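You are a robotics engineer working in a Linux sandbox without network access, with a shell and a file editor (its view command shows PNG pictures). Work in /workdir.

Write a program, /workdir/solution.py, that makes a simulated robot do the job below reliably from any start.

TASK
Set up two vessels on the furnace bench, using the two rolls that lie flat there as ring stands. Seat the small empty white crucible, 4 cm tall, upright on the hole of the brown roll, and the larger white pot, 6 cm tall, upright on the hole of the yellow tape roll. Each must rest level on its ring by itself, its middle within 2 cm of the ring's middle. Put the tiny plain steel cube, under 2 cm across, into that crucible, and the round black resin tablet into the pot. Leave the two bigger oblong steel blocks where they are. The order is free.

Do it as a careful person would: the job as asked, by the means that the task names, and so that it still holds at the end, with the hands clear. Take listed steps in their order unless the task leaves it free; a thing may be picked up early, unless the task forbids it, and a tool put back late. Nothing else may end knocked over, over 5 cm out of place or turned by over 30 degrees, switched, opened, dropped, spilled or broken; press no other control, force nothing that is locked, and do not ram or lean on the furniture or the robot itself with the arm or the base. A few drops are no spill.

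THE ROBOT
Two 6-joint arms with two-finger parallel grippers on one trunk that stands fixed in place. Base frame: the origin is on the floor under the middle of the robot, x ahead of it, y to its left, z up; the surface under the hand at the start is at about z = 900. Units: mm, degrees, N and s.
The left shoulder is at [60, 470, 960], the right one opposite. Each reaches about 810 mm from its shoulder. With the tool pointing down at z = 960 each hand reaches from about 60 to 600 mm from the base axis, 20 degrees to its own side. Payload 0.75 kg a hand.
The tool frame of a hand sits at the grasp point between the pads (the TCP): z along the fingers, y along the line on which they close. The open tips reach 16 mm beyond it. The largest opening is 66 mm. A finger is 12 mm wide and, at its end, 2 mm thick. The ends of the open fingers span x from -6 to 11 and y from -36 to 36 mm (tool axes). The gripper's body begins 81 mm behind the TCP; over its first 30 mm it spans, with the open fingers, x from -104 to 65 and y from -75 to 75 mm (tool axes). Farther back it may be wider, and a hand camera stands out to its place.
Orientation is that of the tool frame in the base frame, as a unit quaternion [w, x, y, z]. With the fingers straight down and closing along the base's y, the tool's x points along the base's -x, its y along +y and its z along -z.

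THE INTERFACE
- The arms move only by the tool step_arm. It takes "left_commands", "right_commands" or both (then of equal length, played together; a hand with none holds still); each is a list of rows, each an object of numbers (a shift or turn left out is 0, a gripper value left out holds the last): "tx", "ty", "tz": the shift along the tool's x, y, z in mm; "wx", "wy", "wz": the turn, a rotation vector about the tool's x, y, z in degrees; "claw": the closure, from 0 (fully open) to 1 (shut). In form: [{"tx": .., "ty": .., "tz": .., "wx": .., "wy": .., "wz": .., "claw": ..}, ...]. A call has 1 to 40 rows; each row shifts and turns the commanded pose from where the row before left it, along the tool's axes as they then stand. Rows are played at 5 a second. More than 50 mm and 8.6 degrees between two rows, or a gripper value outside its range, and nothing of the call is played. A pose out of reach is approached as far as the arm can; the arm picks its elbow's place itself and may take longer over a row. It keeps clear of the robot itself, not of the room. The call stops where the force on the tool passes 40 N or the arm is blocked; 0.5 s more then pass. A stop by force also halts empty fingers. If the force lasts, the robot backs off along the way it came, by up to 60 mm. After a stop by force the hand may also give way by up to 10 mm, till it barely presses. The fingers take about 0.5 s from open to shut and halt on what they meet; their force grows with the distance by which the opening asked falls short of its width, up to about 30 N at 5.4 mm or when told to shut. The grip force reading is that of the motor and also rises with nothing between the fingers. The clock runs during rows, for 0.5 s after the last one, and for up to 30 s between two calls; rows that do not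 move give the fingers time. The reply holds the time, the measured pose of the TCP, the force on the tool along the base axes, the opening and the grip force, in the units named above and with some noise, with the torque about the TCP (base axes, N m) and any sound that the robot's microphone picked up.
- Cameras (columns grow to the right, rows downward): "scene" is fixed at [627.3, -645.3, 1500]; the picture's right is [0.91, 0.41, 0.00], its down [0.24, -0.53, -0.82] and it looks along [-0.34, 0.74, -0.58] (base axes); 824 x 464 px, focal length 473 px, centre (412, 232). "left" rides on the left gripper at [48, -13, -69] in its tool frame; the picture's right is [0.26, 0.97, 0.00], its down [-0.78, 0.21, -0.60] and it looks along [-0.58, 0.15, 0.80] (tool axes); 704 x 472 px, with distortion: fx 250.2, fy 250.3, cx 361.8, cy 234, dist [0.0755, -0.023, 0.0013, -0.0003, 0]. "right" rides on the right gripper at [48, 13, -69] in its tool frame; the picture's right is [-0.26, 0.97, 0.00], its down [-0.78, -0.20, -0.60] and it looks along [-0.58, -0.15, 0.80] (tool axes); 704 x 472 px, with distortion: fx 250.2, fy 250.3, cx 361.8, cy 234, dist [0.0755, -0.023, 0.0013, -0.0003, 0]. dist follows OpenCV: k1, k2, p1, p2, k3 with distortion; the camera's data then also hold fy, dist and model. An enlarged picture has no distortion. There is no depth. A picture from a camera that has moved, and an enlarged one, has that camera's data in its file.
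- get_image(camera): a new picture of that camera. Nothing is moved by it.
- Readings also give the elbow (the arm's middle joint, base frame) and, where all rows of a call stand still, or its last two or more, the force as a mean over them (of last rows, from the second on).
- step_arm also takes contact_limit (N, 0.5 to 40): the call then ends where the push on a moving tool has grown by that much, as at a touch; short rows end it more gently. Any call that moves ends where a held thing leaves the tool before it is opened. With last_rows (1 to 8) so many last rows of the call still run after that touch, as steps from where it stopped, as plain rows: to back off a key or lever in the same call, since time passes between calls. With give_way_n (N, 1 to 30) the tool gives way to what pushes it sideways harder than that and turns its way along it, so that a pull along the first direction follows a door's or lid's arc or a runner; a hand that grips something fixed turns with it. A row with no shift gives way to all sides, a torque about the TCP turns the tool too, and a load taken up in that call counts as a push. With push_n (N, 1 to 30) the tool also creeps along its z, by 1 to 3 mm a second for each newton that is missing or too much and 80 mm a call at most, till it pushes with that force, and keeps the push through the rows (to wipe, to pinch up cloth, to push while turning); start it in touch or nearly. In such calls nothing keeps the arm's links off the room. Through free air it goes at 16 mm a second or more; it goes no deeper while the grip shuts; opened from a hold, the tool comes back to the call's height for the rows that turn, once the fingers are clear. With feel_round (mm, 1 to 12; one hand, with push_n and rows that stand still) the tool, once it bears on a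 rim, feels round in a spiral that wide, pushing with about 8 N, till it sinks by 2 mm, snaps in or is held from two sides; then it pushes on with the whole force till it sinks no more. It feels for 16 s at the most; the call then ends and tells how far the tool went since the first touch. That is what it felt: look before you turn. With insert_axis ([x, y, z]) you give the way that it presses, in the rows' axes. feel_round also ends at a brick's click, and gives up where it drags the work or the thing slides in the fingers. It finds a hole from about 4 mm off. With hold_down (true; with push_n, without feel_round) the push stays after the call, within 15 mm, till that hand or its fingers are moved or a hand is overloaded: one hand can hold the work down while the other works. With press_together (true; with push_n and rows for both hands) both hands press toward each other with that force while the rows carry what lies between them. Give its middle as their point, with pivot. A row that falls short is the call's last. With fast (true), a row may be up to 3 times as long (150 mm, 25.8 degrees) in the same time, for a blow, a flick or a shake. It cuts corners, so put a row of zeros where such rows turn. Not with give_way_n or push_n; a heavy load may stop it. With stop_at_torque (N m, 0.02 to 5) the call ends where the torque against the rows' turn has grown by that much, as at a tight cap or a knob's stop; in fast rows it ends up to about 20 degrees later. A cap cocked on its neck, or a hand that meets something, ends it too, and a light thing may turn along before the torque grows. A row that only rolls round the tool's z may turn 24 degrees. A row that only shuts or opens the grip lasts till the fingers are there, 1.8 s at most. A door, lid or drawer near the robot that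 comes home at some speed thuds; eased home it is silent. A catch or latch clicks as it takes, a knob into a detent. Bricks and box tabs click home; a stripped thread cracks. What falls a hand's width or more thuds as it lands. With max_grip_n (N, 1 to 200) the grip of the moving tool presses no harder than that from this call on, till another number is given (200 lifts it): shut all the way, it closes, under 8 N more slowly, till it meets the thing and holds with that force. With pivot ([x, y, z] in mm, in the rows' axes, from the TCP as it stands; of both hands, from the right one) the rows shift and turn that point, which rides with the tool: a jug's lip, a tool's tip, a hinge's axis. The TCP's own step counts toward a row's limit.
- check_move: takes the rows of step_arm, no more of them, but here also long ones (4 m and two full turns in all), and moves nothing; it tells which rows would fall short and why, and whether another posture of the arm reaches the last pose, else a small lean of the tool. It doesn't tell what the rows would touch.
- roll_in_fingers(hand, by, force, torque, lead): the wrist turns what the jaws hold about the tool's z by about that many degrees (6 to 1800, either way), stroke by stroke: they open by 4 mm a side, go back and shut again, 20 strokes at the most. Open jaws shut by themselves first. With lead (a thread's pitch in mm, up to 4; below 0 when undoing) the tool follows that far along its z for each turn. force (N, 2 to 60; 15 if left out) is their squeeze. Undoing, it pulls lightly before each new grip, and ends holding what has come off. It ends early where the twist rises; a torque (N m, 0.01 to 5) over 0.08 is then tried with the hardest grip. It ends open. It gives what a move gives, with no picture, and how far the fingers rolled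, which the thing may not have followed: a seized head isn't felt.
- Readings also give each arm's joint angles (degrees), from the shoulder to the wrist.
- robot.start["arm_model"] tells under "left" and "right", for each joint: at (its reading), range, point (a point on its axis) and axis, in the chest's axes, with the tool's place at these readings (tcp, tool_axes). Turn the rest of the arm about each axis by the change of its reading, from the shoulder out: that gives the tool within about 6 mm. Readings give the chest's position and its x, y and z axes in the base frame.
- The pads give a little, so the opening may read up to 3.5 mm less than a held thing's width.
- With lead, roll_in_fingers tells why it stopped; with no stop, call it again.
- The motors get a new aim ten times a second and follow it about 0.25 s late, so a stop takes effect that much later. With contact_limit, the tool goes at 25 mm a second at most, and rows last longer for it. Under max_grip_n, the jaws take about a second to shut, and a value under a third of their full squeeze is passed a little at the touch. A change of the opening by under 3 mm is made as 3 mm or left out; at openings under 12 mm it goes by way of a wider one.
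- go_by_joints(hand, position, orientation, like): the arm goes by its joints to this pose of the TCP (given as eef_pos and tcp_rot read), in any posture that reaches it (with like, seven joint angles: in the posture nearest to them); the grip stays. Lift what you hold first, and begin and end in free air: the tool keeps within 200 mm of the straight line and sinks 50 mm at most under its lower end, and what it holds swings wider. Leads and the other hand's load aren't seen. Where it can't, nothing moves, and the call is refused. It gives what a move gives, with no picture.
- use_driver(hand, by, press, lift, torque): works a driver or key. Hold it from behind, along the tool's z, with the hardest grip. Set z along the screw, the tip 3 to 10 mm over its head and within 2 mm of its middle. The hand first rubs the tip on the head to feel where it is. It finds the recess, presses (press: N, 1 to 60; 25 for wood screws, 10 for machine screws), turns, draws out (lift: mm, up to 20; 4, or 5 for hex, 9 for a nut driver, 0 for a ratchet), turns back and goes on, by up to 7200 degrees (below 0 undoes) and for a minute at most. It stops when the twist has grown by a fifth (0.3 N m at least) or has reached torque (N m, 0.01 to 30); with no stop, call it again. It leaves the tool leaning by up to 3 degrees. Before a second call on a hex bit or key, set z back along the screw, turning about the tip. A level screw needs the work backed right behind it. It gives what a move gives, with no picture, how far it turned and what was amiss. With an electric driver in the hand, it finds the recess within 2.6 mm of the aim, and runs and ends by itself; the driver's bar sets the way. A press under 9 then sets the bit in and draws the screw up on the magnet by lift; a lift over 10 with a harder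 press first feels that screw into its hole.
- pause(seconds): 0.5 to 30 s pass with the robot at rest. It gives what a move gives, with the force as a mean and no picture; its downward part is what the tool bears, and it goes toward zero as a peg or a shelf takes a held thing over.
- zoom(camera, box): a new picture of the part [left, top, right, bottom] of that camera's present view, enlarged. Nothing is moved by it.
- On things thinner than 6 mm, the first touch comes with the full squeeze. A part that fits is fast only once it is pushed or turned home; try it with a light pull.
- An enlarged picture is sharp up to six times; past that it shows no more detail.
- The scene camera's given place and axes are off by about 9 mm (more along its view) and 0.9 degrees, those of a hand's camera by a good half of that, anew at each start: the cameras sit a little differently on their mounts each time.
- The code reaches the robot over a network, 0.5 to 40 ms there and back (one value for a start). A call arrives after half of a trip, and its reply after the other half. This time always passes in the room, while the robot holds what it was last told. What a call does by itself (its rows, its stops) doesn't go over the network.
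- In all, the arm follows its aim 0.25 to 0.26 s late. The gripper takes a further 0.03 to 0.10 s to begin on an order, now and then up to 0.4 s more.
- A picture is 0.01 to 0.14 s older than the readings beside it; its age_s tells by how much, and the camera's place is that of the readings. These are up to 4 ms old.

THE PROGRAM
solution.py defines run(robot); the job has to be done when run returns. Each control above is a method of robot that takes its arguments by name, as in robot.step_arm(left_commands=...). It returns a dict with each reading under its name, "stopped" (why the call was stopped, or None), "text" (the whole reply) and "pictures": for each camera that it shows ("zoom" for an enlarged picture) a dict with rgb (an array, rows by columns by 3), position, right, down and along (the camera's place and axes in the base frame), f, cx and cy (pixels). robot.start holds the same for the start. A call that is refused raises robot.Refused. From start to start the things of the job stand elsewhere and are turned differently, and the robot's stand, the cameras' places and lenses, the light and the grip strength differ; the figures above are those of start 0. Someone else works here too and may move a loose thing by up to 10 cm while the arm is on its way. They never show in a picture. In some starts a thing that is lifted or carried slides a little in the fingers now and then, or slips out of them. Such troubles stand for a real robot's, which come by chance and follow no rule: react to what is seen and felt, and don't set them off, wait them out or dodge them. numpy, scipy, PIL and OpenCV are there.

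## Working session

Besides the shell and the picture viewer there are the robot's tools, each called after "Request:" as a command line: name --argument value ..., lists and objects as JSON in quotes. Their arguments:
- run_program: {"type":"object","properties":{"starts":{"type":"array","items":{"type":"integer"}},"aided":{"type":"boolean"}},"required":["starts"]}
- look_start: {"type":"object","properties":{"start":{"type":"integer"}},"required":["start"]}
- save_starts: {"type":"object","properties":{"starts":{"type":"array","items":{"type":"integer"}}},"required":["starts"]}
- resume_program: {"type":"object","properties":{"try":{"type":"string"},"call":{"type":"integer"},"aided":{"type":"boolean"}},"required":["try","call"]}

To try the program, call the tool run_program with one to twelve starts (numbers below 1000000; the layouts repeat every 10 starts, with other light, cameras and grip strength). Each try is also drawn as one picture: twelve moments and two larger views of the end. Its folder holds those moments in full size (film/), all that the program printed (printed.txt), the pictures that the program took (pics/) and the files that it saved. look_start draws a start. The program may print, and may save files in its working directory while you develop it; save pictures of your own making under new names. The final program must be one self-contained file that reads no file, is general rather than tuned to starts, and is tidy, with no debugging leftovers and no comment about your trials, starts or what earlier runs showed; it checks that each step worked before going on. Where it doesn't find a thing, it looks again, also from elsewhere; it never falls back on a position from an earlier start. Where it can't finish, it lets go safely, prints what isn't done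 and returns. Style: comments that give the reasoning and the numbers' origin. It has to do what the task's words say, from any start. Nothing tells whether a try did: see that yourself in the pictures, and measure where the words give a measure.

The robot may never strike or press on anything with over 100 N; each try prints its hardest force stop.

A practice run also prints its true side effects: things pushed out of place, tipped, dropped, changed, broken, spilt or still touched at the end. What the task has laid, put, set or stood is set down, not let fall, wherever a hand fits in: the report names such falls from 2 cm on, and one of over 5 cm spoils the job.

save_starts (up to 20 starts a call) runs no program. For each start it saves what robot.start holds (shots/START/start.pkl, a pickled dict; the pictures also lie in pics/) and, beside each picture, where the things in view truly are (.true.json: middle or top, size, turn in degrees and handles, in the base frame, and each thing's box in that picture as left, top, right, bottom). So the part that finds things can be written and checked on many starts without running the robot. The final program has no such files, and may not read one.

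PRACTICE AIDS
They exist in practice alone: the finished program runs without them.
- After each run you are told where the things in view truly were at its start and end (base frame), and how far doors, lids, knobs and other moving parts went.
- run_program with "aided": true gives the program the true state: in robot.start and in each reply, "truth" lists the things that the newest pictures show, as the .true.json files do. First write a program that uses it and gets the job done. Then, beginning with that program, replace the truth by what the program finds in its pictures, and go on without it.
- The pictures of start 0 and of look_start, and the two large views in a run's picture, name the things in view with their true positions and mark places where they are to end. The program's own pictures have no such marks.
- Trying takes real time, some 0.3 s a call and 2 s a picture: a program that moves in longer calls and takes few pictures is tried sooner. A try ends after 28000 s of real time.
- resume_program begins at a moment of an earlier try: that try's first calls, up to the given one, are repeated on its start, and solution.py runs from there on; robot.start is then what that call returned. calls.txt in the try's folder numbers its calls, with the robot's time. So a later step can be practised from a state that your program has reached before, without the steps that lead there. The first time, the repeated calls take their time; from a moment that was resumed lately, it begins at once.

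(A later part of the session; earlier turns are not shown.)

```bash
cd /workdir; cat src/3_sight.py
```

```text
# ---------------------------------------------------------------------------------------------
# Edges in a picture.
# ---------------------------------------------------------------------------------------------

class View:
    """One picture, ready for measuring. Points are given in the camera's frame."""

    def __init__(self, camera, picture):
        self.camera, self.given = camera, camera_pose(picture)
        self.focal = np.float32([picture["f"], picture.get("fy", picture["f"])])
        self.centre = np.float32([picture["cx"], picture["cy"]]) - 0.5
        self.distortion = np.float32(picture.get("dist", np.zeros(5)))
        self.size = np.array(picture["rgb"].shape[1::-1])
        # In the logarithm an edge is as strong in dim light as in bright; the offset keeps the
        # grain of black things small.
        self.image = cv2.GaussianBlur(np.log(picture["rgb"].astype(np.float32) + 25), (0, 0), 0.8)
        gx, gy = (cv2.Sobel(self.image, cv2.CV_32F, 1 - k, k) / 8 for k in (0, 1))
        xx, xy, yy = (cv2.GaussianBlur((a * b).mean(2), (0, 0), 1.0)
                      for a, b in ((gx, gx), (gx, gy), (gy, gy)))
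        self.strength = np.sqrt(xx + yy)
        self.faint = max(0.006, 2.5 * np.percentile(self.strength, 30))
        # Twice the angle of the edge at each pixel, as a vector that fades with faint edges.
        self.directions = np.dstack([xx - yy, 2 * xy]) / (xx + yy + self.faint ** 2)[..., None]

    def pixels(self, points):
        depth = np.maximum(points[..., 2], 1.0)
        x, y = (np.clip(points[..., k] / depth, -4, 4) for k in (0, 1))
        if self.distortion.any():
            k1, k2, p1, p2 = self.distortion[:4]
            r2 = np.minimum(x * x + y * y, 3.2)  # the polynomial only holds inside the picture
            gain = 1 + r2 * (k1 + k2 * r2) + 2 * (p1 * y + p2 * x)
            x, y = x * gain + p2 * r2, y * gain + p1 * r2
        return np.stack([x, y], -1) * self.focal + self.centre

    def shows(self, points):
        pixels = self.pixels(points)
        return (points[..., 2] > 10) & ((pixels > 4) & (pixels < self.size - 5)).all(-1)

    def scale(self, points):
        """Pixels per mm."""
        return self.focal[0] / norm(points)

    @staticmethod
    def sample(image, pixels):
        flat = np.float32(pixels).reshape(-1, pixels.shape[-2], 2)
        return cv2.remap(image, flat, None, cv2.INTER_LINEAR).reshape(pixels.shape[:-1] + (-1,))

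    def agreement(self, pixels, normals):
        """1 where a clear edge has the given normal, 0 on plain ground, -1 across an edge."""
        x, y = normals.T
        found = self.sample(self.directions, pixels)
        return found[..., 0] * (x * x - y * y) + found[..., 1] * (2 * x * y)

    def nearest_edges(self, pixels, normals, polarity, reach):
        """How far along each normal the best edge lies, and how strong it is."""
        k = np.arange(-reach, reach + 1)
        line = pixels[:, None] + np.arange(-reach - 2, reach + 3)[:, None] * normals[:, None]
        along = (normals[:, ::-1] * [1, -1])[:, None]
        profile = sum(self.sample(self.image, line + j * along) for j in (-1, 0, 1)) / 3
        slope = (profile[:, 2:] - profile[:, :-2]) / 2
        strength = np.sqrt((slope ** 2).mean(2)) * (slope.mean(2) * polarity[:, None] >= 0)
        before, here, after = strength[:, :-2], strength[:, 1:-1], strength[:, 2:]
        peaks = here * ((here >= before) & (here > after))
        best = np.argmax(np.sqrt(peaks) * np.exp(-(k / (0.8 * reach)) ** 2), 1)
        a, b, c, peak = (v[np.arange(len(best)), best] for v in (before, here, after, peaks))
        return k[best] + np.clip((a - c) / np.minimum(2 * (a - 2 * b + c), -1e-9), -0.5, 0.5), peak


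class Outline:
    """Samples, some pixels apart, of the edges that a body at `relative` shows to a view."""

    def __init__(self, view, body, relative, hidden=None, gap=3.0):
        self.body, self.support = body, 0.0
        eye, parts = place(inv(relative)), []
        for solid in body.solids:
            index, polarity = solid.edges_from(eye)
            parts.append((solid.points[index], solid.steps[index], solid.outward[index], polarity))
        self.points, self.steps, outward, polarity = map(np.concatenate, zip(*parts))
        seen = apply(relative, self.points)
        pixels, normals = self.project(view, relative)
        outside = view.pixels(apply(relative, self.points + 0.01 * outward)) - pixels
        polarity = polarity * np.sign((outside * normals).sum(1))
        length = norm(view.pixels(apply(relative, self.points + self.steps)) - pixels)
        spaced = np.diff(np.cumsum(np.minimum(length, 50)) // gap, prepend=0) > 0
        keep = spaced & view.shows(seen)
        if hidden and keep.any():
            keep[keep] = ~hidden(seen[keep], body)
        self.share = keep.sum() / max(spaced.sum(), 1)
        self.points, self.steps, self.polarity = self.points[keep], self.steps[keep], polarity[keep]
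        self.scale = np.median(view.scale(seen[keep])) if keep.any() else 0.0

    def __len__(self):
        return len(self.points)

    def project(self, view, relative):
        pixels = view.pixels(apply(relative, self.points))
        along = view.pixels(apply(relative, self.points + 0.1 * self.steps)) - pixels
        return pixels, along[:, ::-1] * [1, -1] / (norm(along)[:, None] + 1e-9)

    def measure(self, view, relatives, reach):
        """Misfits, their change from the first pose to each of the others, and their weights.

        Also notes the support: the share of the samples that lie on an edge of the picture.
        """
        pixels, normals = self.project(view, relatives[0])
        noise = np.hypot(0.4, self.body.tolerance * self.scale)
        reach = int(max(reach, 2.5 * noise))
        misfit, strength = view.nearest_edges(pixels, normals, self.polarity, reach)
        clear = view.agreement(pixels + misfit[:, None] * normals, normals) > 0.35
        clear &= strength > 0.7 * view.faint
        self.support = (clear & (np.abs(misfit) < 0.4 + 1.5 * noise)).mean()
        change = ((view.pixels(apply(relatives[1:], self.points)) - pixels) * normals).sum(-1)
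        spread = max(noise, reach / 4)
        weight = clear * strength / (strength + view.faint) / (spread ** 2 + misfit ** 2)
        return misfit, change, weight * min(1, self.body.count / len(self))


# ---------------------------------------------------------------------------------------------
# What the robot believes, and how a picture changes that.
# ---------------------------------------------------------------------------------------------

# Spreads of a pose: along x, y, z and about them.
ON_BENCH = np.array([5, 5, 0.3, 0.1, 0.1, 8])
IN_HAND = np.array([2, 1, 2, 2, 4, 4])
SCENE_CAMERA = np.array([10, 10, 10, 0.7, 0.7, 0.7])

# Shares of an outline that lie on edges: about 0.8 for a thing in its place, 0.1 for one that has
# gone. The best chance fit on a whole bench has 0.3, and more if the outline has few samples.
CONFIRMED, GONE = 0.45, 0.25


def recognised(outline):
    # A stud is little more than two upright lines, as the sides of many things are.
    chance = 0.55 if "stud" in outline.body.name else 0.33
    return outline.share > 0.45 and outline.support > chance + 1.6 / np.sqrt(len(outline))


class World:
    """The filter: six numbers for the scene camera and for each body, and each arm's errors."""

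    def __init__(self, start):
        self.arms = {name: Arm(name, start) for name in ("left", "right")}
        self.things = make_things()
        self.furniture, self.fittings = make_furniture()
        spreads = list(SCENE_CAMERA)
        for owner in (*self.arms.values(), self.furniture, *self.things.values()):
            spread = ARM_SPREAD if isinstance(owner, Arm) else np.zeros(6)
            owner.slot = slice(len(spreads), len(spreads) + len(spread))
            spreads += list(spread)
        self.state = np.zeros(len(spreads))
        self.covariance = np.diag(np.square(spreads))

    # Poses; given a stack of states, these give a stack of poses.

    def tool(self, arm, state=None):
        state = self.state if state is None else state
        return arm.true_pose(arm.joints, state[..., arm.slot])

    def pose(self, body, state=None):
        state = self.state if state is None else state
        T = nudge(body.base, state[..., body.slot]) if body.slot else body.base
        return self.tool(body.holder, state) @ T if body.holder else T

    def camera(self, view, state=None):
        state = self.state if state is None else state
        if view.camera not in self.arms:
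            return nudge(view.given, state[..., :6])
        arm = self.arms[view.camera]
        return self.tool(arm, state) @ nudge(arm.mount, state[..., arm.slot][..., MOUNT])

    def placed(self):
        return [thing for thing in self.things.values() if thing.base is not None]

    # Changes that do not come from a picture.

    def put(self, body, T, spread, holder=None):
        """Start a body's estimate afresh, at T in the base frame or in its holder's tool frame."""
        body.base, body.holder, body.doubted = T, holder, False
        self.state[body.slot] = 0
        self.covariance[body.slot] = self.covariance[:, body.slot] = 0
        self.loosen(body.slot, spread)

    def loosen(self, slot, spread):
        self.covariance[slot, slot] += np.diag(np.square(spread))

    def arm_moved(self, arm, distance):
        """The play holds for some 150 mm, and what is in the fingers may have crept."""
        keep = np.exp(-distance / 150)
        play = slice(arm.slot.start + PLAY.start, arm.slot.start + PLAY.stop)
        self.state[play] *= keep
        self.covariance[play] *= keep
        self.covariance[:, play] *= keep
        self.loosen(play, ARM_SPREAD[PLAY] * np.sqrt(1.02 - keep ** 2))
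        if arm.load:
            self.loosen(arm.load.slot, IN_HAND / 4)

    # Occlusion.

    def arm_solids(self, arm):
        """(solid, pose) for the fingers, and for the rest of the arm."""
        T = self.tool(arm)
        fingers = [(part, T @ frame) for frame in finger_frames(arm.opening)
                   for part in (FINGER_TIP, FINGER_ROOT)]
        rest = [(part, T) for part in (HAND_CAMERA, *HAND_PARTS)]
        return fingers, rest + [(LINK, link) for link in arm.links(arm.joints)[:2]]

    def screen(self, view):
        """A test for points in the camera's frame: are they hidden, other than by a given body?"""
        blockers = [(thing.shape, self.pose(thing), thing, 1.0) for thing in self.placed()]
        if self.furniture.base is not None:
            T = self.pose(self.furniture)
            # Shrunk a little, the boxes hide neither their own edges nor what stands on them.
            blockers += [(box, T, None, -2.0) for box in self.furniture.solids + self.fittings]
        for arm in self.arms.values():
            fingers, rest = self.arm_solids(arm)
            if arm.name == view.camera:
                blockers += [(solid, T, FINGER_TIP, 1.0) for solid, T in fingers]
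            else:
                blockers += [(*part, None, 4.0) for part in fingers + rest]
        camera = self.camera(view)
        blockers = [(solid, inv(T) @ camera, owner, grow) for solid, T, owner, grow in blockers]

        def hidden(points, body):
            result = np.zeros(len(points), bool)
            rays = points / norm(points)[:, None]
            for solid, T, owner, grow in blockers:
                if owner and body and owner in (body, body.solids[0]):
                    continue
                middle = (solid.middle - place(T)) @ T[:3, :3]
                near = middle @ middle - (rays @ middle) ** 2 < (solid.radius + 5) ** 2
                if near.any():
                    result[near] |= solid.hides(place(T), apply(T, points[near]), grow)
            return result
        return hidden

    # Fitting.

    def outlines(self, view, bodies, state):
        hidden, camera = self.screen(view), inv(self.camera(view, state))
        found = [Outline(view, body, camera @ self.pose(body, state), hidden) for body in bodies]
        return [outline for outline in found if len(outline) >= 8]

    def relatives(self, view, outlines, states):
        cameras = inv(self.camera(view, states))
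        return [cameras @ self.pose(outline.body, states) for outline in outlines]

    def fit(self, view, outlines, state, covariance, reaches=(6, 4, 3, 2, 2)):
        """Iterated Kalman update from `state` on; edges are sought ever nearer to the outlines."""
        free = np.flatnonzero(np.diag(covariance) > 0)
        prior, step = covariance[np.ix_(free, free)], 0.01
        probes = np.vstack([np.zeros(len(state)), step * np.eye(len(state))[free]])
        state, covariance = state.copy(), covariance.copy()
        for reach in reaches:
            information, pull = np.zeros_like(prior), np.zeros(len(free))
            for outline, T in zip(outlines, self.relatives(view, outlines, state + probes)):
                used = np.flatnonzero(np.abs(T[1:] - T[0]).max((1, 2)) > 1e-7)
                misfit, change, weight = outline.measure(view, T[np.r_[0, used + 1]], reach)
                information[np.ix_(used, used)] += (change * weight) @ change.T / step ** 2
                pull[used] += change @ (weight * misfit) / step
            posterior = np.linalg.solve(np.eye(len(free)) + prior @ information, prior)
            pull += information @ (state - self.state)[free]
            state[free] = self.state[free] + posterior @ pull
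        covariance[np.ix_(free, free)] = (posterior + posterior.T) / 2
        return state, covariance

    def align(self, view, outlines):
        """A start for the fit: try a grid along the three ways the outlines are least sure in."""
        values, vectors = np.linalg.eigh(self.covariance)
        ways = (vectors * np.sqrt(np.maximum(values, 0))).T
        outlines = [copy.copy(outline) for outline in outlines]
        for outline in outlines:
            every = 1 + len(outline) * len(outlines) // 300
            outline.points, outline.steps = outline.points[::every], outline.steps[::every]

        def pixels(states):
            return np.concatenate([view.pixels(apply(T, outline.points)) for outline, T in
                                   zip(outlines, self.relatives(view, outlines, states))], -2)

        normals = np.concatenate([outline.project(view, T)[1] for outline, T in
                                  zip(outlines, self.relatives(view, outlines, self.state))])
        flow = ((pixels(self.state + ways / 100) - pixels(self.state)) * normals).sum(-1) * 100
        mix, spreads = np.linalg.svd(flow / np.sqrt(len(normals)), full_matrices=False)[:2]
        # Out to three standard deviations, in steps of about one and a half pixels.
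        counts = np.minimum(np.round(2 * spreads[:3]), [16, 14, 7]).astype(int)
        trials = grid(*(np.arange(-n, n + 1) * 3 / max(n, 1) for n in counts))
        states = self.state + trials @ mix[:, :3].T @ ways
        scores = view.agreement(pixels(states), normals).mean(-1) - 0.004 * norm(trials) ** 2
        return states[scores.argmax()], spreads[0]

    def update(self, view, bodies):
        """Fit the bodies together and keep the result; those that the picture denies are left out.

        Returns the outlines of the bodies that are in view.
        """
        outlines = self.outlines(view, bodies, self.state)
        trusted = outlines
        while trusted:
            state, spread = self.align(view, trusted)
            if spread > 3:
                state = self.fit(view, trusted, state, self.covariance, (10, 8, 6))[0]
                bodies = [outline.body for outline in trusted] if trusted is not outlines else bodies
                fresh = self.outlines(view, bodies, state) or trusted
                outlines = [outline for outline in outlines if outline not in trusted] + fresh
                trusted = fresh
            state, covariance = self.fit(view, trusted, state, self.covariance)
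            if all(outline.support > CONFIRMED for outline in trusted):
                self.state, self.covariance = state, covariance
                break
            worst = min(outline.support for outline in trusted)
            trusted = [outline for outline in trusted
                       if outline.support > min(CONFIRMED, worst + 0.1)]
        return outlines

    def fingers(self, view):
        arm = self.arms.get(view.camera)
        return [Body("finger", [FINGER_TIP], base=frame, holder=arm)
                for frame in finger_frames(arm.opening)] if arm else []

    def absorb(self, view):
        """Learn from a picture. Returns the things that it shows where they were believed to be."""
        self.update(view, self.fingers(view))
        bodies = [body for body in (self.furniture, *self.things.values()) if body.base is not None]
        confirmed = []
        for outline in self.update(view, bodies):
            thing = outline.body
            if outline.support > CONFIRMED:
                confirmed.append(thing)
                thing.doubted = False
            elif (thing is not self.furniture and outline.share > 0.4
                  and outline.scale * thing.shape.radius > 22):
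                thing.doubted, thing.last_seen = True, place(self.pose(thing))
                if outline.support < GONE and not thing.holder:
                    thing.base = None
        return confirmed

    # Searching.

    def open_spots(self, clearance, step, without=None):
        """Places before the furnace and the oven that are so far from all that stands there."""
        room = self.pose(self.furniture)
        spots = apply(room, grid(np.arange(0, 450, step), np.arange(-450, 800, step), [0]))
        spots[:, 2] = BENCH_Z
        others = [(box, room) for box in self.furniture.solids[1:] + self.fittings]
        others += [(thing.shape, self.pose(thing)) for thing in self.placed()
                   if thing is not without and not thing.holder and not thing.doubted]
        for solid, T in others:
            near = np.flatnonzero(norm(spots - apply(T, solid.middle[None])) < solid.radius + 100)
            gap = solid.distance(apply(inv(T), spots[near] + 10 * UP))
            spots = np.delete(spots, near[gap < clearance], 0)
        return spots

    def candidates(self, view, body, spots, hidden=None):
        """The poses on the given spots at which the body's edges agree best with the picture."""
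        camera = inv(self.camera(view))
        scores = np.zeros((len(spots), len(body.rests)))
        # Within 80 mm the same edges face the camera.
        cells = (spots[:, :2] // 80) @ [1000, 1]
        for cell in np.unique(cells):
            chosen = cells == cell
            middle = spots[chosen].mean(0)
            offsets = np.float32((spots[chosen] - middle) @ camera[:3, :3].T)[:, None]
            for k, rest in enumerate(body.rests):
                T = camera @ shift(middle) @ rest
                gap = max(3, body.shape.radius * view.scale(place(T)) / (25 if hidden else 4))
                outline = Outline(view, body, T, hidden, gap)
                if len(outline):
                    pixels = view.pixels(np.float32(apply(T, outline.points)) + offsets)
                    scores[chosen, k] = view.agreement(pixels, outline.project(view, T)[1]).mean(1)
        best, poses = scores.max(1), []
        while len(poses) < 5 and best.max(initial=0) > 0.15:
            k = best.argmax()
            poses.append(shift(spots[k]) @ body.rests[scores[k].argmax()])
            best[norm(spots - spots[k]) < 12] = 0
        return poses

    def try_pose(self, view, body, solids, T, spread):
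        """Fit a body alone, starting at T, without keeping anything: its outline and its pose."""
        trial = copy.copy(self)
        trial.state, trial.covariance = self.state.copy(), np.zeros_like(self.covariance)
        before = vars(body).copy()
        body.solids = solids
        trial.put(body, T, spread)
        if body is self.furniture:
            trial.loosen(slice(0, 6), SCENE_CAMERA)
        outlines = trial.outlines(view, [body], trial.state)
        if outlines:
            reaches = (12, 9, 6, 4, 3, 2) if body is self.furniture else (4, 3, 2, 2)
            T = trial.pose(body, trial.fit(view, outlines, trial.state, trial.covariance,
                                           reaches)[0])
        vars(body).update(before)
        return (outlines[0] if outlines else None), T

    def shade(self, view, points, body):
        """The median colour, as a logarithm, at those of some points that are in sight."""
        points = apply(inv(self.camera(view)), points)
        points = points[view.shows(points) & ~self.screen(view)(points, body)]
        if not len(points):
            return np.full(3, np.nan)
        return np.median(view.sample(view.image, view.pixels(points)), 0)

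    def colour(self, view, thing, T):
        """The colour of a thing's top, or of its rim, against the bench around it."""
        inset = 0.95 if thing.shape.wall else 0.8
        top = apply(T, thing.shape.rings[-1] * [inset, inset, 1])
        bench = circle(thing.shape.radius + 20, BENCH_Z) + place(T) * [1, 1, 0]
        return self.shade(view, top, thing) - self.shade(view, bench, None)

    def find(self, view, thing, near=None, within=130):
        """Search the bench, or a part of it, for a thing. True if it was found."""
        spots = self.open_spots(0.5 * thing.shape.radius, 2.5, without=thing)
        if near is not None:
            spots = spots[norm((spots - near)[:, :2]) < within]
        tops = apply(inv(self.camera(view)), spots + thing.height * UP)
        # Under 8 pixels in radius, any speck would fit.
        usable = view.shows(tops) & (view.scale(tops) * thing.shape.radius > 8)
        usable[usable] = ~self.screen(view)(tops[usable], thing)
        fits = []
        for start, solids in itertools.product(self.candidates(view, thing, spots[usable]),
                                               thing.variants):
            spread = ON_BENCH * [1, 1, 1, 1, 1, isinstance(thing.shape, Box) or lean(start) > 45]
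            outline, T = self.try_pose(view, thing, solids, start, spread)
            if outline and recognised(outline) and thing.colour(self.colour(view, thing, T)):
                fits.append((outline.support, solids, T, spread))
        if fits:
            _, thing.solids, T, spread = max(fits, key=lambda fit: fit[0])
            # The wide spread ties the new place to the errors of the camera that saw it.
            self.put(thing, T, spread * [6, 6, 1, 1, 1, 1])
            self.state, self.covariance = self.fit(
                view, self.outlines(view, [thing], self.state), self.state, self.covariance, (3, 2))
        return bool(fits)

    def edges_in(self, view, vessel):
        """How strong the edges inside a vessel are; 0 if the view does not reach to its floor."""
        T = inv(self.camera(view)) @ self.pose(vessel)
        eye, mouth = place(inv(T)), vessel.shape.radii[-1] - vessel.shape.wall
        # Points at the height of a content's top that are seen through the mouth, clear of the rim.
        points = grid(*2 * [np.arange(-mouth, mouth, 0.5)], [22])
        points = points[norm(points[:, :2]) < 0.8 * mouth]
        crossing = points + (eye - points) * (vessel.height - 22) / (eye[2] - 22)
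        seen = apply(T, points)
        keep = (norm(crossing[:, :2]) < mouth - 3) & view.shows(seen)
        keep[keep] = ~self.screen(view)(seen[keep], vessel)
        if eye[2] < vessel.height or keep.mean() < 0.45:
            return 0.0
        return np.percentile(view.sample(view.strength, view.pixels(seen[keep])), 95)

    def find_furniture(self, view):
        """The robot stands somewhere in front of the bench, about square to it."""
        spots = grid(np.arange(150, 480, 5), np.arange(-520, 200, 5), [BENCH_Z])
        spread = np.array([30, 30, 0.3, 0.05, 0.05, 2])
        fits = [self.try_pose(view, self.furniture, self.furniture.solids, T, spread)
                for T in self.candidates(view, self.furniture, spots, self.screen(view))]
        support, T = max(((outline.support, T) for outline, T in fits if outline),
                         key=lambda fit: fit[0], default=(0, None))
        if support > CONFIRMED:
            self.put(self.furniture, T, spread)
        return support > CONFIRMED
```

```bash
cd /workdir; cat src/4_motion.py
```

```text
# ---------------------------------------------------------------------------------------------
# Choosing poses and ways.
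# ---------------------------------------------------------------------------------------------

# The joints' ranges, less a reserve. With a straighter elbow, friction alone reads as the 40 N
# that stop a move; with a straighter wrist, its two rolls swing about.
LOWEST = np.array([-170, -95, 30, -110, 15, -165])
HIGHEST = np.array([170, 65, 165, 110, 122, 165])

# Surface points of the arm, each part with the margin that it keeps beyond an obstacle's own.
TIP_SKIN, ROOT_SKIN, LINK_SKIN = FINGER_TIP.skin(2.5), FINGER_ROOT.skin(10), LINK.skin(30)
HAND_SKINS = [part.skin(14) for part in (HAND_CAMERA, *HAND_PARTS)]
AMPLE = 20.0  # more room than this is worth nothing
TRAVEL_ROOM = 10.0  # a moving tool strays from its line by up to this much


class Planner:
    """What an arm would meet with a given opening, and with a thing `held` at a pose in the tool.

    The `partner` is the thing that the fingers are meant to come close to. The other arm only
    counts if it is among the `bystanders`: it is moved away before the work begins.
    """

    def __init__(self, world, arm, opening, busy=None, held=None, partner=None, bystanders=()):
        self.arm, self.errors, self.start = arm, world.state[arm.slot], world.tool(arm)
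        self.loaded = held is not None
        # A thing never sits in the hand quite as planned, so the reserves may then be drawn on.
        self.slack = 1.0 if arm.load else 0.0
        self.parts = [(0, LINK_SKIN, 10), (1, LINK_SKIN, 10)]
        self.parts += [(2, skin, 5) for skin in HAND_SKINS]
        for frame in finger_frames(opening):
            self.parts += [(2, apply(frame, TIP_SKIN), 0), (2, apply(frame, ROOT_SKIN), 2)]
        if self.loaded:
            self.parts.append((2, apply(held, busy.shape.skin(6)), 0))
        room = inv(world.pose(world.furniture))
        bench, plate, *tall = world.furniture.solids + world.fittings
        self.obstacles = [(bench, room, 2), (plate, room, 1.5)] + [(box, room, 3.5) for box in tall]
        self.obstacles += [(thing.shape, inv(world.pose(thing)), 1 if thing is partner else 2.5)
                           for thing in world.placed() if thing is partner or thing is not busy]
        for other in bystanders:
            self.obstacles += [(box, inv(T), 30) for box, T in world.arm_solids(other)[1]]

    def joints(self, poses):
        return self.arm.joints_for(poses, self.errors)

    def strain(self, poses):
        """The cost of the postures; infinite beyond the joints' ranges."""
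        q = self.joints(poses)
        _, _, elbow, roll, wrist, spin = q.T
        cost = (0.002 * np.maximum(65 - elbow, 0) ** 3 + 5 * (roll / 60) ** 2 + 6 * (spin / 90) ** 2
                + 0.8 * np.maximum(np.abs(wrist - 72) - 38, 0))
        excess = np.maximum(LOWEST - q, q - HIGHEST).max(-1)
        return np.where(excess < 3 * self.slack, cost + 30 * np.maximum(excess, 0), np.inf)

    def gaps(self, poses):
        """For each obstacle and each pose, the gap beyond the margins."""
        gaps = np.full((len(self.obstacles), len(poses)), AMPLE)
        frames = (*self.arm.links(self.arm.inverse(poses))[:2], poses)
        for gap, (solid, T, margin) in zip(gaps, self.obstacles):
            local = [T @ frame for frame in frames]
            for link, cloud, own in self.parts:
                middle = cloud.mean(0, keepdims=True)
                rough = solid.distance(apply(local[link], middle))[:, 0] - norm(cloud - middle).max()
                near = rough - margin - own < gap
                if near.any():
                    exact = solid.distance(apply(local[link][near], cloud)).min(1)
                    gap[near] = np.minimum(gap[near], exact - margin - own)
        return gaps

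    def room(self, poses):
        return self.gaps(poses).min(0)

    def cost(self, *stages):
        """The cost of passing through several stacks of poses: strain and lack of room."""
        cost = np.max([self.strain(poses) for poses in stages], 0)
        gaps = np.full((len(self.obstacles), len(cost)), AMPLE)
        for poses in stages:
            alive = np.isfinite(cost) & (gaps >= -self.slack).all(0)
            if alive.any():
                gaps[:, alive] = np.minimum(gaps[:, alive], self.gaps(poses[alive]))
        tightness = 100 / (1.5 + np.maximum(gaps, -1)) - 100 / (1.5 + AMPLE)
        return np.where((gaps >= -self.slack).all(0), cost + tightness.sum(0), np.inf)

    def waypoints(self, goal):
        """The start and the goal, and poses above and behind them and their midpoint."""
        middle = nudge(self.start, difference(goal, self.start) / 2)
        offsets = shift(grid([0, -70, -150], [0], [0, 30, 70, 130]))
        poses = []
        for T in (self.start, goal, middle):
            outward = place(T) - self.arm.shoulder
            neutral = np.degrees(np.arctan2(outward[1], outward[0])) - azimuth_of(T)
            poses += [offsets[1:] @ T, offsets[::3] @ nudge(T, [0, 0, 0, 0, 0, neutral])]
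        poses = np.concatenate(poses)
        poses = poses[np.isfinite(self.strain(poses))]
        return np.concatenate([[self.start, goal], poses[self.room(poses) > TRAVEL_ROOM]])

    def passable(self, A, B):
        poses = np.concatenate([[A], line(A, B, 12)])
        q = self.joints(poses)
        ends = q[[0, -1]]
        if ((q < np.minimum(LOWEST, ends.min(0) - 1))
                | (q > np.maximum(HIGHEST, ends.max(0) + 1))).any():
            return False
        if np.abs(np.diff(q, axis=0)).max() > 25:
            return False
        # Near an end that has little room itself, the way need only open up gradually.
        room = self.room(poses)
        needed = [room[end] - 0.5 + norm(place(poses) - place(poses[end])) / 10 for end in (0, -1)]
        return (room >= np.minimum(np.min(needed, 0), TRAVEL_ROOM)).all()

    def route(self, goal):
        """The corners of the shortest clear way. Only the legs of the best way so far are tested."""
        nodes = self.waypoints(goal)
        steps = difference(nodes[:, None], nodes[None])
        lengths = norm(steps[..., :3]) + norm(steps[..., 3:]) + 40
        if self.loaded:  # a load is carried low, in case it slips
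            heights = place(nodes)[:, 2] - BENCH_Z
            lengths *= 1 + (heights[:, None] + heights) / 200
        np.fill_diagonal(lengths, 0)
        clear = set()
        while True:
            distances, before = dijkstra(lengths, indices=0, return_predecessors=True)
            if not np.isfinite(distances[1]):
                raise Mishap(f"there is no clear way for the {self.arm.name} hand")
            way = [1]
            while way[0] != 0:
                way.insert(0, before[way[0]])
            for a, b in zip(way, way[1:]):
                if (a, b) not in clear and not self.passable(nodes[a], nodes[b]):
                    lengths[a, b] = 0
                    break
                clear.add((a, b))
            else:
                return nodes[way[1:]]


# ---------------------------------------------------------------------------------------------
# Moving and looking.
# ---------------------------------------------------------------------------------------------

BRISK, CAREFUL, GENTLE = 30, 18, 5  # mm in a row, at five rows a second

# Change of log brightness per pixel. The inside of an empty vessel is softly shaded; the edges of
# what lies in it are several times as sharp.
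SHARP = 0.045


class Driver:
    """The robot's calls; each reply goes into the world."""

    def __init__(self, robot):
        self.robot, self.world = robot, World(robot.start)
        self.arms, self.things = self.world.arms, self.world.things

    def play(self, arm, rows, **options):
        try:
            reply = self.robot.step_arm(**{arm.name + "_commands": rows}, **options)
        except self.robot.Refused as refusal:
            raise Mishap(f"a move was refused: {refusal}")
        before = arm.forward(arm.joints)
        for each in self.arms.values():
            each.read(reply)
        step = difference(arm.forward(arm.joints), before)
        self.world.arm_moved(arm, norm(step[:3]) + 3 * norm(step[3:]))
        if reply["stopped"]:
            arm.command = arm.joints + arm.droop
            raise Mishap(f"the {arm.name} arm stopped: {reply['stopped']}")

    def send(self, arm, commands):
        """Play joint commands. A last row stands still, so that the next picture is taken at rest."""
        commands = np.array([arm.command, *commands, commands[-1]])
        T = arm.forward(commands)
        steps = difference(inv(T[:-1]) @ T[1:], np.eye(4))
        rows = [dict(zip(("tx", "ty", "tz", "wx", "wy", "wz"), step)) for step in steps.tolist()]
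        for first in range(0, len(rows), 40):
            self.play(arm, rows[first:first + 40])
            arm.command = commands[min(first + 40, len(rows))]

    def relax(self, arm):
        """Stop pressing: friction alone keeps the joints where they are."""
        self.send(arm, np.linspace(arm.command, arm.joints + arm.droop, 3)[1:])

    def follow(self, arm, poses, touching=False):
        """Move the tool through true poses, leading each joint by its friction."""
        path = arm.joints_for(poses, self.world.state[arm.slot])
        side = np.clip((arm.command - arm.joints - arm.droop) / arm.friction, -1, 1)
        commands = [arm.command]
        for before, q in zip([arm.joints, *path], path):
            # A wish to turn by 0.06 degrees takes the lead right across to that side.
            side = np.clip(side + (q - before) / 0.03, -1, 1)
            aim = q + arm.droop + side * arm.friction
            step = difference(arm.forward(aim), arm.forward(commands[-1]))
            count = int(max(norm(step[:3]) / 45, norm(step[3:]) / 8)) + 1  # the rows' limits
            commands += list(np.linspace(commands[-1], aim, count + 1)[1:])
        self.send(arm, commands[1:])
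        if not touching:
            # After a long move the miss is mostly a new droop; after a short one, half is chance.
            missed = np.clip(path[-1] - arm.joints, -1.5, 1.5) * (np.abs(side) == 1)
            far = min(norm(place(arm.forward(commands[-1]) - arm.forward(commands[0]))) / 100, 1)
            arm.droop += (0.45 + 0.35 * far) * missed
            arm.friction = np.clip(arm.friction + 0.15 * (1 - far) * side * missed,
                                   0.5 * FRICTION, 1.6 * FRICTION)

    def miss(self, arm, T):
        """How far the tool is from a pose, counting a degree as half a millimetre."""
        step = difference(T, self.world.tool(arm))
        return max(norm(step[:3]), norm(step[3:]) / 2)

    def go(self, arm, T, pace, within=np.inf, touching=False):
        """Go straight to a pose, and correct what the readings then show beyond `within`."""
        for _ in range(4):
            self.follow(arm, line(self.world.tool(arm), T, pace), touching)
            if self.miss(arm, T) < within:
                break

    def held(self, arm):
        """The pose of an arm's load in its tool frame."""
        return inv(self.world.tool(arm)) @ self.world.pose(arm.load) if arm.load else None

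    def planner(self, arm, partner=None):
        others = [other for other in self.arms.values() if other is not arm]
        return Planner(self.world, arm, arm.opening, arm.load, self.held(arm), partner, others)

    def travel(self, arm, goal):
        corners = [self.world.tool(arm), *self.planner(arm).route(goal)]
        pace = CAREFUL if arm.load else BRISK
        self.follow(arm, np.concatenate([line(A, B, pace) for A, B in zip(corners, corners[1:])]))

    def open_to(self, arm, opening, **options):
        self.play(arm, [{"claw": float(np.clip(1 - opening / MAX_OPENING, 0, 1))}, {}], **options)

    def picture(self, camera, around=None, span=None):
        """A new view, enlarged to `span` mm around a point if given; None if that is out of sight."""
        if around is None:
            view = View(camera, self.robot.get_image(camera=camera)["pictures"][camera])
        else:
            whole = View(camera, self.robot.start["pictures"][camera])
            point = apply(inv(self.world.camera(whole)), around[None])
            if not whole.shows(point)[0]:
                return None
            half = whole.size * np.clip(span * whole.scale(point) / whole.size[1], 1 / 12, 1 / 2)
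            middle = np.clip(whole.pixels(point)[0], half, whole.size - half)
            box = [int(edge) for edge in (*(middle - half), *(middle + half))]
            view = View(camera, self.robot.zoom(camera=camera, box=box)["pictures"]["zoom"])
        if camera in self.arms:  # the joints creep a little even at rest
            arm = self.arms[camera]
            arm.joints = arm.inverse(view.given @ inv(arm.mount))
        return view

    def study(self, view, near=None):
        """Take in a view and search it for what is missing. Returns the things that it shows."""
        if view is None:
            return []
        shown = self.world.absorb(view)
        for thing in self.things.values():
            if not thing.missing:
                continue
            if self.world.find(view, thing, near):
                shown.append(thing)
            elif thing.vessel in shown and self.world.edges_in(view, thing.vessel) > SHARP:
                thing.base, thing.inside = None, True
        return shown
```

```bash
cd /workdir; cat src/5_job.py
```

```text
# ---------------------------------------------------------------------------------------------
# Ways to take a thing and places to leave it.
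# ---------------------------------------------------------------------------------------------

# For each thing: how far below its top the fingertips go, and the best tilt of the tool.
# The vessels are held above their centres of mass. The pot's rim is only 2 mm narrower than the
# open hand, so it is taken aslant and lower down. The contents are held near their tops, so that
# they reach down into the vessels, which the fingers can enter by about 10 mm only.
GRIPS = {"cube": ((6, 8), 0), "tablet": ((6,), 0), "crucible": ((10,), 20), "pot": ((28, 34), 40)}
PINCH_DEPTH = 10  # where the open hand has no room, a vessel is pinched by its wall, this far down
AZIMUTHS, TILTS = np.arange(0, 360, 15), np.arange(-60, 71, 5)
SKEWS = np.array([0, -12, 12, -24, 24])  # a box that is met askew turns between the fingers
GRIP_FORCE = 15   # N; some fifteen times the weight of a filled vessel
STANDOFF = 45     # the hand stops and looks this far from a thing

# The crucible is as wide as the brown roll's hole 15 mm above its foot. The pot's foot is wider
# than the tape's hole. The floors of both vessels are 6 mm thick.
SINKS = {"crucible": 15, "pot": 0}
FLOOR = 6

Transfer = collections.namedtuple("Transfer", "cost thing goal arm grip skew width opening")
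IMPOSSIBLE = Transfer(np.inf, *[None] * 7)


def backed(poses, distance):
    return poses @ shift(-distance * UP)


def raised(poses, height):
    return shift(height * UP) @ poses


def above(poses, height):
    """Raised, and from 10 mm on drawn back: at full stretch the arm needs no more reach up there."""
    return shift(height * UP - 0.4 * max(height - 10, 0) * poses[..., :3, 2] * [1, 1, 0]) @ poses


def grips(thing):
    """Kinds of grip: a tool pose in the thing's frame, the turns about the thing's axis by which
    it may be varied, the width between the fingers, and a cost."""
    depths, best_tilt = GRIPS[thing.name]
    shape = thing.shape
    for tilt in TILTS:
        tool = heading(0, tilt) @ shift(-TIP)
        for rank, depth in enumerate(depths):
            # Slanting fingers reach a little past the widest place, so that their pads lie on it.
            T = shift([4 * np.sin(np.radians(tilt)), 0, thing.height - depth]) @ tool
            cost = 0.2 * abs(tilt - best_tilt) + 4 * rank
            if isinstance(shape, Box):
                for quarter in range(4):
                    width = 2 * shape.half[1 - quarter % 2]
                    yield about("z", 90 * quarter) @ T, SKEWS, width, cost
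            else:
                width = 2 * np.interp(thing.height - depth, shape.heights, shape.radii)
                yield T, AZIMUTHS, width, cost
        if shape.wall and abs(tilt) <= 40:
            # A slanting finger crosses the wall on a chord; its middle is put on the radius.
            ahead = 0.6 * PINCH_DEPTH * np.tan(np.radians(tilt))
            for side in (-1, 1):
                at = [ahead, side * (shape.radii[-1] - shape.wall), thing.height - PINCH_DEPTH]
                yield shift(at) @ tool, AZIMUTHS, shape.wall + 1, 40 + 0.3 * abs(tilt)


class Stand:
    """A goal: the thing stands upright on a free spot, or at a height over a partner's foot."""

    over = staticmethod(above)

    def __init__(self, world, partner=None, height=0, spot=None):
        self.world, self.partner, self.height, self.spot = world, partner, height, spot

    def __str__(self):
        return f"the {self.partner.name}" if self.partner else "a free spot"

    def point(self):
        return place(self.world.pose(self.partner)) + self.height * UP if self.partner else self.spot

    def opening(self, width):
        return min(width + 16, MAX_OPENING)

    def ends(self, thing, helds, width):
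        """For each way to hold the thing: tool poses for letting go, and their own costs."""
        T = inv(helds)[:, None]
        return shift(self.point()) @ about("z", AZIMUTHS - azimuth_of(T)) @ T, 0


class Fill(Stand):
    """A goal: the thing is let go as deep in a vessel as the fingers can reach."""

    over = staticmethod(raised)

    def __init__(self, world, vessel):
        super().__init__(world, vessel)

    def opening(self, width):
        return width + 2.5

    def ends(self, thing, helds, width):
        # The part of the fingers that is 8 mm behind their tips is kept on the vessel's axis.
        tilts, heights = np.arange(-20, 41, 10), self.partner.height + np.arange(-14, 12, 0.5)
        poses = shift(np.outer(heights, UP)) @ (heading(0, tilts) @ shift(8 * UP - TIP))[:, None]
        skin = np.concatenate(apply(np.array(finger_frames(self.opening(width))), TIP_SKIN))
        fits = self.partner.shape.distance(apply(poses, skin)).min(-1) > 2.5
        poses = about("z", AZIMUTHS)[:, None] @ poses[np.arange(len(tilts)), fits.argmax(1)]
        poses = poses.reshape(1, -1, 4, 4)
        things = poses @ helds[:, None]
        fall = apply(things, thing.shape.middle[None])[..., 0, 2] - thing.height / 2 - FLOOR
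        return shift(self.point()) @ poses, 8 * fall + 0.3 * lean(things)


def end_costs(world, arm, thing, helds, width, goal):
    """For each way to hold a thing, the costs of the tool poses for letting it go at a goal."""
    poses, own = goal.ends(thing, helds, width)
    flat = poses.reshape(-1, 4, 4)
    planner = Planner(world, arm, goal.opening(width), thing, partner=goal.partner)
    cost = planner.cost(flat, backed(flat, 20), backed(flat, STANDOFF))
    cost += Planner(world, arm, width, thing).cost(goal.over(flat, 35)) / 4
    return own + cost.reshape(poses.shape[:2])


def plan(world, thing, goal):
    """The cheapest way for one hand to take a thing to a goal."""
    kinds, best = list(grips(thing)), IMPOSSIBLE
    for arm, width in itertools.product(world.arms.values(), {kind[2] for kind in kinds}):
        tools, skews, _, own = map(np.array, zip(*(kind for kind in kinds if kind[2] == width)))
        poses = (world.pose(thing) @ about("z", skews) @ tools[:, None]).reshape(-1, 4, 4)
        own = own[:, None] + np.abs(skews) * isinstance(thing.shape, Box)
        lift = Planner(world, arm, width, thing).cost(above(poses, 25)) / 4
        stages = [backed(poses, distance) for distance in (0, 8, 16, 28, STANDOFF)]
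        # The fingers come 12 mm clear of the thing on each side; where it is tight, 6 mm.
        for opening in {min(width + spare, MAX_OPENING) for spare in (24, 12)}:
            costs = lift + Planner(world, arm, opening, partner=thing).cost(*stages)
            costs = own + costs.reshape(own.shape)
            usable = np.flatnonzero(costs.min(1) < best.cost)
            if len(usable):
                totals = costs[usable].min(1) + end_costs(
                    world, arm, thing, inv(tools[usable]), width, goal).min(1)
                k = usable[totals.argmin()]
                if totals.min() < best.cost:
                    best = Transfer(totals.min(), thing, goal, arm, tools[k],
                                    skews[k, costs[k].argmin()], width, opening)
    return best


def plan_from(world, moved, point, thing, goal):
    """The same, supposing that something stood upright at another point."""
    base = moved.base
    moved.base = nudge(shift(point), -world.state[moved.slot])
    transfer = plan(world, thing, goal)
    moved.base = base
    return transfer


def free_spots(world, thing):
    """Goals on the open bench, well back from its edge, beginning where both arms reach best."""
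    spots = world.open_spots(thing.shape.radius + 20, 15, without=thing)
    spots = spots[apply(inv(world.pose(world.furniture)), spots)[:, 0] > 55]
    reach = np.max([norm(spots - arm.shoulder) for arm in world.arms.values()], 0)
    chosen = []
    for spot in spots[np.argsort(reach)]:
        if len(chosen) < 8 and all(norm(spot - other) > 55 for other in chosen):
            chosen.append(spot)
    return [Stand(world, spot=spot) for spot in chosen]


def seat(world, vessel, roll):
    return Stand(world, roll, roll.height - SINKS[vessel.name])


def next_transfer(world, thing, goal, vessel, detours):
    """The first move toward a goal: the direct one, or one that brings the vessel to a better
    place first. Of the detours, the given ones compete with the direct move; a free spot is
    taken only if nothing else will do."""
    best = plan(world, thing, goal)
    for detour in detours + free_spots(world, vessel):
        if best.arm and not detour.partner:
            break
        then = plan_from(world, vessel, detour.point(), thing, goal).cost + 25
        if then < best.cost:
            first = plan(world, vessel, detour)
            best = first._replace(cost=then) if first.arm else best
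    return best


# ---------------------------------------------------------------------------------------------
# The job.
# ---------------------------------------------------------------------------------------------

PAIRS = (("cube", "crucible", "brown roll"), ("tablet", "pot", "yellow roll"))
CENTRED, LEVEL = 8.0, 3.0  # mm and degrees; a vessel that sits worse is seated again
PRESS = 9.0  # mm beyond the touch; the soft joints make some 5 N of that
SLID = np.array([5, 0.5, 5, 2, 12, 2])  # how a thing may have moved between the pads


class Job(Driver):

    # Finding things.

    def survey(self):
        """Find the furniture, then the things, beginning with the pictures that are there."""
        views = [View(camera, self.robot.start["pictures"][camera])
                 for camera in ("scene", "left", "right")]
        for _ in range(3):
            if self.world.find_furniture(views[0]):
                break
            views[0] = self.picture("scene")
        else:
            raise Mishap("the bench is not to be seen")
        self.study(views[0])
        front = place(self.world.pose(self.world.furniture))[0]
        for y in (-330, 0, 330):
            self.study(self.picture("scene", np.array([front + 150, y, BENCH_Z]), 170))
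        for view in views[1:]:
            self.study(view)

    def vantage(self, point, avoid):
        """An arm and a pose from which its camera sees a point, other than from earlier places."""
        azimuth, tilt, distance = grid(AZIMUTHS, [-15, 0, 15, 30, 45], [100, 160]).T
        poses = shift(point) @ heading(azimuth, tilt) @ shift(np.outer(-distance, UP))
        best = (np.inf, None, None)
        for arm in self.arms.values():
            cost = Planner(self.world, arm, arm.opening).cost(poses) + 0.3 * tilt
            for eye in avoid:
                cost += np.maximum(120 - norm(place(poses @ arm.mount) - eye), 0) / 2
            k = cost.argmin()
            best = min(best, (cost[k], arm, poses[k]), key=lambda option: option[0])
        return best[1:]

    def hunt(self, thing):
        """Look for a missing thing where it was last seen, then all over the bench."""
        front = place(self.world.pose(self.world.furniture))[0]
        points = [np.array([front + x, y, BENCH_Z]) for x in (190, 80)
                  for y in (-330, -110, 110, 330, -520, 520)]
        if thing.missing and thing.last_seen is not None:
            hint = thing.last_seen * [1, 1, 0] + BENCH_Z * UP
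            self.study(self.picture("scene", hint, 130))
            points = [hint, hint] + sorted(points, key=lambda point: norm(point - hint))
        if thing.vessel and not thing.vessel.missing:
            points.insert(0, place(self.world.pose(thing.vessel)) + 20 * UP)
        eyes = []
        for point in points:
            arm, T = self.vantage(point, eyes) if thing.missing else (None, None)
            if arm:
                eyes.append(place(T @ arm.mount))
                try:
                    self.take_over(arm)
                    self.travel(arm, T)
                except Mishap as mishap:
                    print(mishap)
                self.study(self.picture(arm.name))
        return not thing.missing

    def watch(self, arm, thing=None):
        """Look with the hand's camera: its load must be there, and so must the given thing."""
        self.check_load(arm)
        view, here = self.picture(arm.name), place(self.world.tool(arm))
        shown = self.study(view, here)
        if arm.load and arm.load.doubted:
            self.world.loosen(arm.load.slot, SLID)
            self.world.absorb(view)
        if thing and thing not in shown:
            self.study(self.picture("scene", here, 150))
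            if thing.missing:
                raise Mishap(f"the {thing.name} is not where it was")
        return view

    # Losing things.

    def lose(self, thing, place_hint):
        """Forget where a thing is. It may have fallen over, or into its vessel."""
        thing.base, thing.holder, thing.inside, thing.last_seen = None, None, False, place_hint
        if len(thing.rests) == 1:
            thing.rests += turned(on_its_side(thing.shape), 15, 360)
        for content, vessel, _ in self.pairs:
            if thing is content:
                content.vessel = vessel
            elif thing is vessel and content.inside:
                self.lose(content, place_hint)

    def check_load(self, arm):
        thing = arm.load
        if thing and arm.opening < 0.6 * arm.gripped:
            self.lose(thing, place(self.world.pose(thing)))
            arm.load = None
            raise Mishap(f"the {thing.name} has slipped out of the fingers")

    def back_off(self, arm):
        """After a mishap, take the hand away from what it is close to, by the roomiest way."""
        planner, T = self.planner(arm), self.world.tool(arm)
        if planner.room(T[None])[0] < TRAVEL_ROOM:
            ways = [line(T, end, 5) for end in (backed(T, STANDOFF), raised(T, 30))]
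            self.follow(arm, max(ways, key=lambda way: planner.room(way).mean()))

    # Handling things.

    def park(self, arm):
        T = shift([220, arm.shoulder[1], BENCH_Z + 220]) @ heading(0, 0)
        if self.miss(arm, T) > 30:
            self.travel(arm, T)

    def take_over(self, arm):
        """Get the other arm out of the way."""
        for other in self.arms.values():
            if other is not arm:
                self.park(other)

    def close_in(self, arm, aim, within, thing):
        """Go to a pose that depends on what is seen, until a picture shows the tool there."""
        for _ in range(3):
            before = aim()
            self.go(arm, before, GENTLE, within)
            self.watch(arm, thing)
            if norm(place(aim()) - place(before)) > 10:
                raise Mishap("a thing has moved")
            if self.miss(arm, aim()) < 1.2 * within:
                break

    def pick(self, transfer):
        """Take a thing and lift it."""
        arm, thing, world = transfer.arm, transfer.thing, self.world

        def aim(distance=0):
            return backed(world.pose(thing) @ about("z", transfer.skew) @ transfer.grip, distance)

        self.take_over(arm)
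        self.open_to(arm, transfer.opening)
        planned, solids = aim(STANDOFF), thing.solids
        self.travel(arm, planned)
        view = self.watch(arm, thing)
        if len(thing.variants) > 1:  # only from near by can a cube's three sides be told apart
            world.find(view, thing, place(world.pose(thing)), 10)
        if thing.solids is not solids or norm(difference(aim(STANDOFF), planned)) > 12:
            raise Mishap(f"from near by, the {thing.name} lies otherwise than was thought")
        self.close_in(arm, lambda: aim(25), 2.0, thing)
        if self.planner(arm, thing).room(np.array([aim(12), aim()])).min() < -2:
            raise Mishap(f"something is in the way to the {thing.name}")
        self.close_in(arm, aim, 1.5, thing)
        # The fingers centre the thing and turn it square; along their pads it stays where it is.
        held = inv(transfer.grip)
        held[[0, 2], 3] += place(inv(world.tool(arm)) @ aim())[[0, 2]]
        self.open_to(arm, 0, max_grip_n=GRIP_FORCE)
        if not max(transfer.width - 5, 0.7) < arm.opening < transfer.width + 4:  # the pads give
            closed = arm.opening
            self.open_to(arm, transfer.opening)
            raise Mishap(f"the fingers closed to {closed:.0f} mm, not on the {thing.name}")
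        world.put(thing, held, IN_HAND, arm)
        arm.load, arm.gripped = thing, arm.opening
        self.go(arm, above(world.tool(arm), 25), GENTLE)
        self.watch(arm)

    def deliver(self, arm, width, goal):
        """Bring an arm's load to a goal, let it go there and draw back."""
        thing, world = arm.load, self.world

        def aim(height=0):
            return goal.over(goal.ends(thing, self.held(arm)[None], width)[0][0, k], height)

        costs = end_costs(world, arm, thing, self.held(arm)[None], width, goal)[0]
        if not np.isfinite(costs.min()):
            raise Mishap(f"this hand cannot bring the {thing.name} to {goal}")
        k = costs.argmin()
        # The way ends with the load 18 mm above the partner's top.
        lowest = apply(aim() @ self.held(arm), thing.shape.rings)[..., 2].min()
        top = place(world.pose(goal.partner))[2] + goal.partner.height if goal.partner else lowest
        rise = 18 + max(top - lowest, 0)
        planned = aim(rise)
        self.travel(arm, planned)
        self.watch(arm, goal.partner)
        if norm(difference(aim(rise), planned)) > 12:
            raise Mishap("a thing has moved")
        self.close_in(arm, lambda: aim(rise - 10), 1.5, goal.partner)
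        self.close_in(arm, lambda: aim(6), 1.2, goal.partner)
        if isinstance(goal, Fill):
            self.go(arm, aim(), GENTLE / 2)
            self.check_load(arm)
            self.let_go(arm, arm.opening + 3.5)
            self.lose(thing, goal.point())
            thing.inside = True
            # Shut fingers come out without dragging the vessel along; they also prove it empty.
            self.open_to(arm, 0.5 * width)
        else:
            self.press_home(arm, aim, goal.partner)
            T = shift(goal.point()) @ about("z", azimuth_of(world.pose(thing)))
            self.let_go(arm, goal.opening(width))
            world.put(thing, T, [3, 3, 2, 3, 3, 0])
        self.go(arm, backed(world.tool(arm), STANDOFF), GENTLE)
        self.may_have_moved(goal.partner)
        self.watch(arm)

    def may_have_moved(self, partner):
        if partner:
            self.world.loosen(partner.slot, [1.5, 1.5, 0, 0, 0, 0])

    def press_home(self, arm, aim, roll):
        """Set a load down firmly, and level.

        A crucible that is let go 1 mm above its seat pivots on one side of the hole and ends
        3 degrees askew. Pressed down, it draws the roll under its middle instead.
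        """
        for attempt in range(3):
            if attempt:
                self.go(arm, aim(4), GENTLE / 2)
            self.go(arm, aim(-PRESS), GENTLE / 2, touching=True)
            self.relax(arm)
            self.may_have_moved(roll)
            self.world.loosen(arm.load.slot, SLID / 4)
            self.watch(arm)
            if not SINKS.get(arm.load.name) or not roll or lean(self.world.pose(arm.load)) < 2:
                break

    def let_go(self, arm, opening):
        self.open_to(arm, opening)
        arm.load = None

    def carry_out(self, transfer):
        """Make a transfer. What cannot be brought to its goal is set down on a free spot."""
        arm, thing, goal = transfer.arm, transfer.thing, transfer.goal
        print(f"{arm.name} hand: the {thing.name} to {goal}")
        origin = Stand(self.world, spot=place(self.world.pose(thing)))
        try:
            self.pick(transfer)
        except Mishap as mishap:
            self.recover(arm, mishap)
        for goal in 3 * [goal] + [origin] + free_spots(self.world, thing):
            if arm.load and not (goal.partner and goal.partner.missing):
                try:
                    self.deliver(arm, transfer.width, goal)
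                except Mishap as mishap:
                    self.recover(arm, mishap)

    def recover(self, arm, mishap):
        print(mishap)
        for step in (self.watch, self.back_off):
            try:
                step(arm)
            except Mishap as further:
                print(further)

    # The whole.

    def seated(self, vessel, roll):
        if vessel.missing or roll.missing:
            return False
        T = self.world.pose(vessel)
        offset = place(T) - seat(self.world, vessel, roll).point()
        return norm(offset[:2]) < CENTRED and abs(offset[2]) < 6 and lean(T) < LEVEL

    def next_move(self, content, vessel, roll):
        """The next transfer for one vessel; none if it is done or if nothing can be done for it.

        It is best filled on the bench, where a touch does no harm, and seated last.
        """
        if not (self.hunt(vessel) and self.hunt(roll)):
            return IMPOSSIBLE
        goals = [] if self.seated(vessel, roll) else [seat(self.world, vessel, roll)]
        if lean(self.world.pose(vessel)) < 10 and self.hunt(content) and not content.inside:
            return next_transfer(self.world, content, Fill(self.world, vessel), vessel, goals)
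        return next_transfer(self.world, vessel, goals[0], vessel, []) if goals else IMPOSSIBLE

    def inspect(self):
        """With the hands clear, look at both vessels again. Returns what is not done."""
        for arm in self.arms.values():
            try:
                self.park(arm)
            except Mishap as mishap:
                print(mishap)
        for _, vessel, _ in self.pairs:
            if vessel.base is not None:
                self.study(self.picture("scene", place(self.world.pose(vessel)), 90))
        return self.undone()

    def undone(self):
        return ([f"the {content.name} was not seen in the {vessel.name}"
                 for content, vessel, _ in self.pairs if not content.inside]
                + [f"the {vessel.name} does not sit level on the {roll.name}"
                   for _, vessel, roll in self.pairs if not self.seated(vessel, roll)])

    @property
    def pairs(self):
        return [[self.things[name] for name in names] for names in PAIRS]

    def work(self):
        self.survey()
        for _ in range(3):
            for pair in self.pairs:
                for _ in range(8):
                    transfer = self.next_move(*pair)
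                    if not transfer.arm:
                        break
                    self.carry_out(transfer)
            if not self.inspect():
                break


def run(robot):
    job = Job(robot)
    try:
        job.work()
    except Mishap as mishap:
        print(mishap)
    undone = job.undone()
    print("Not done: " + "; ".join(undone) if undone else "Both vessels are seated and filled.")
```

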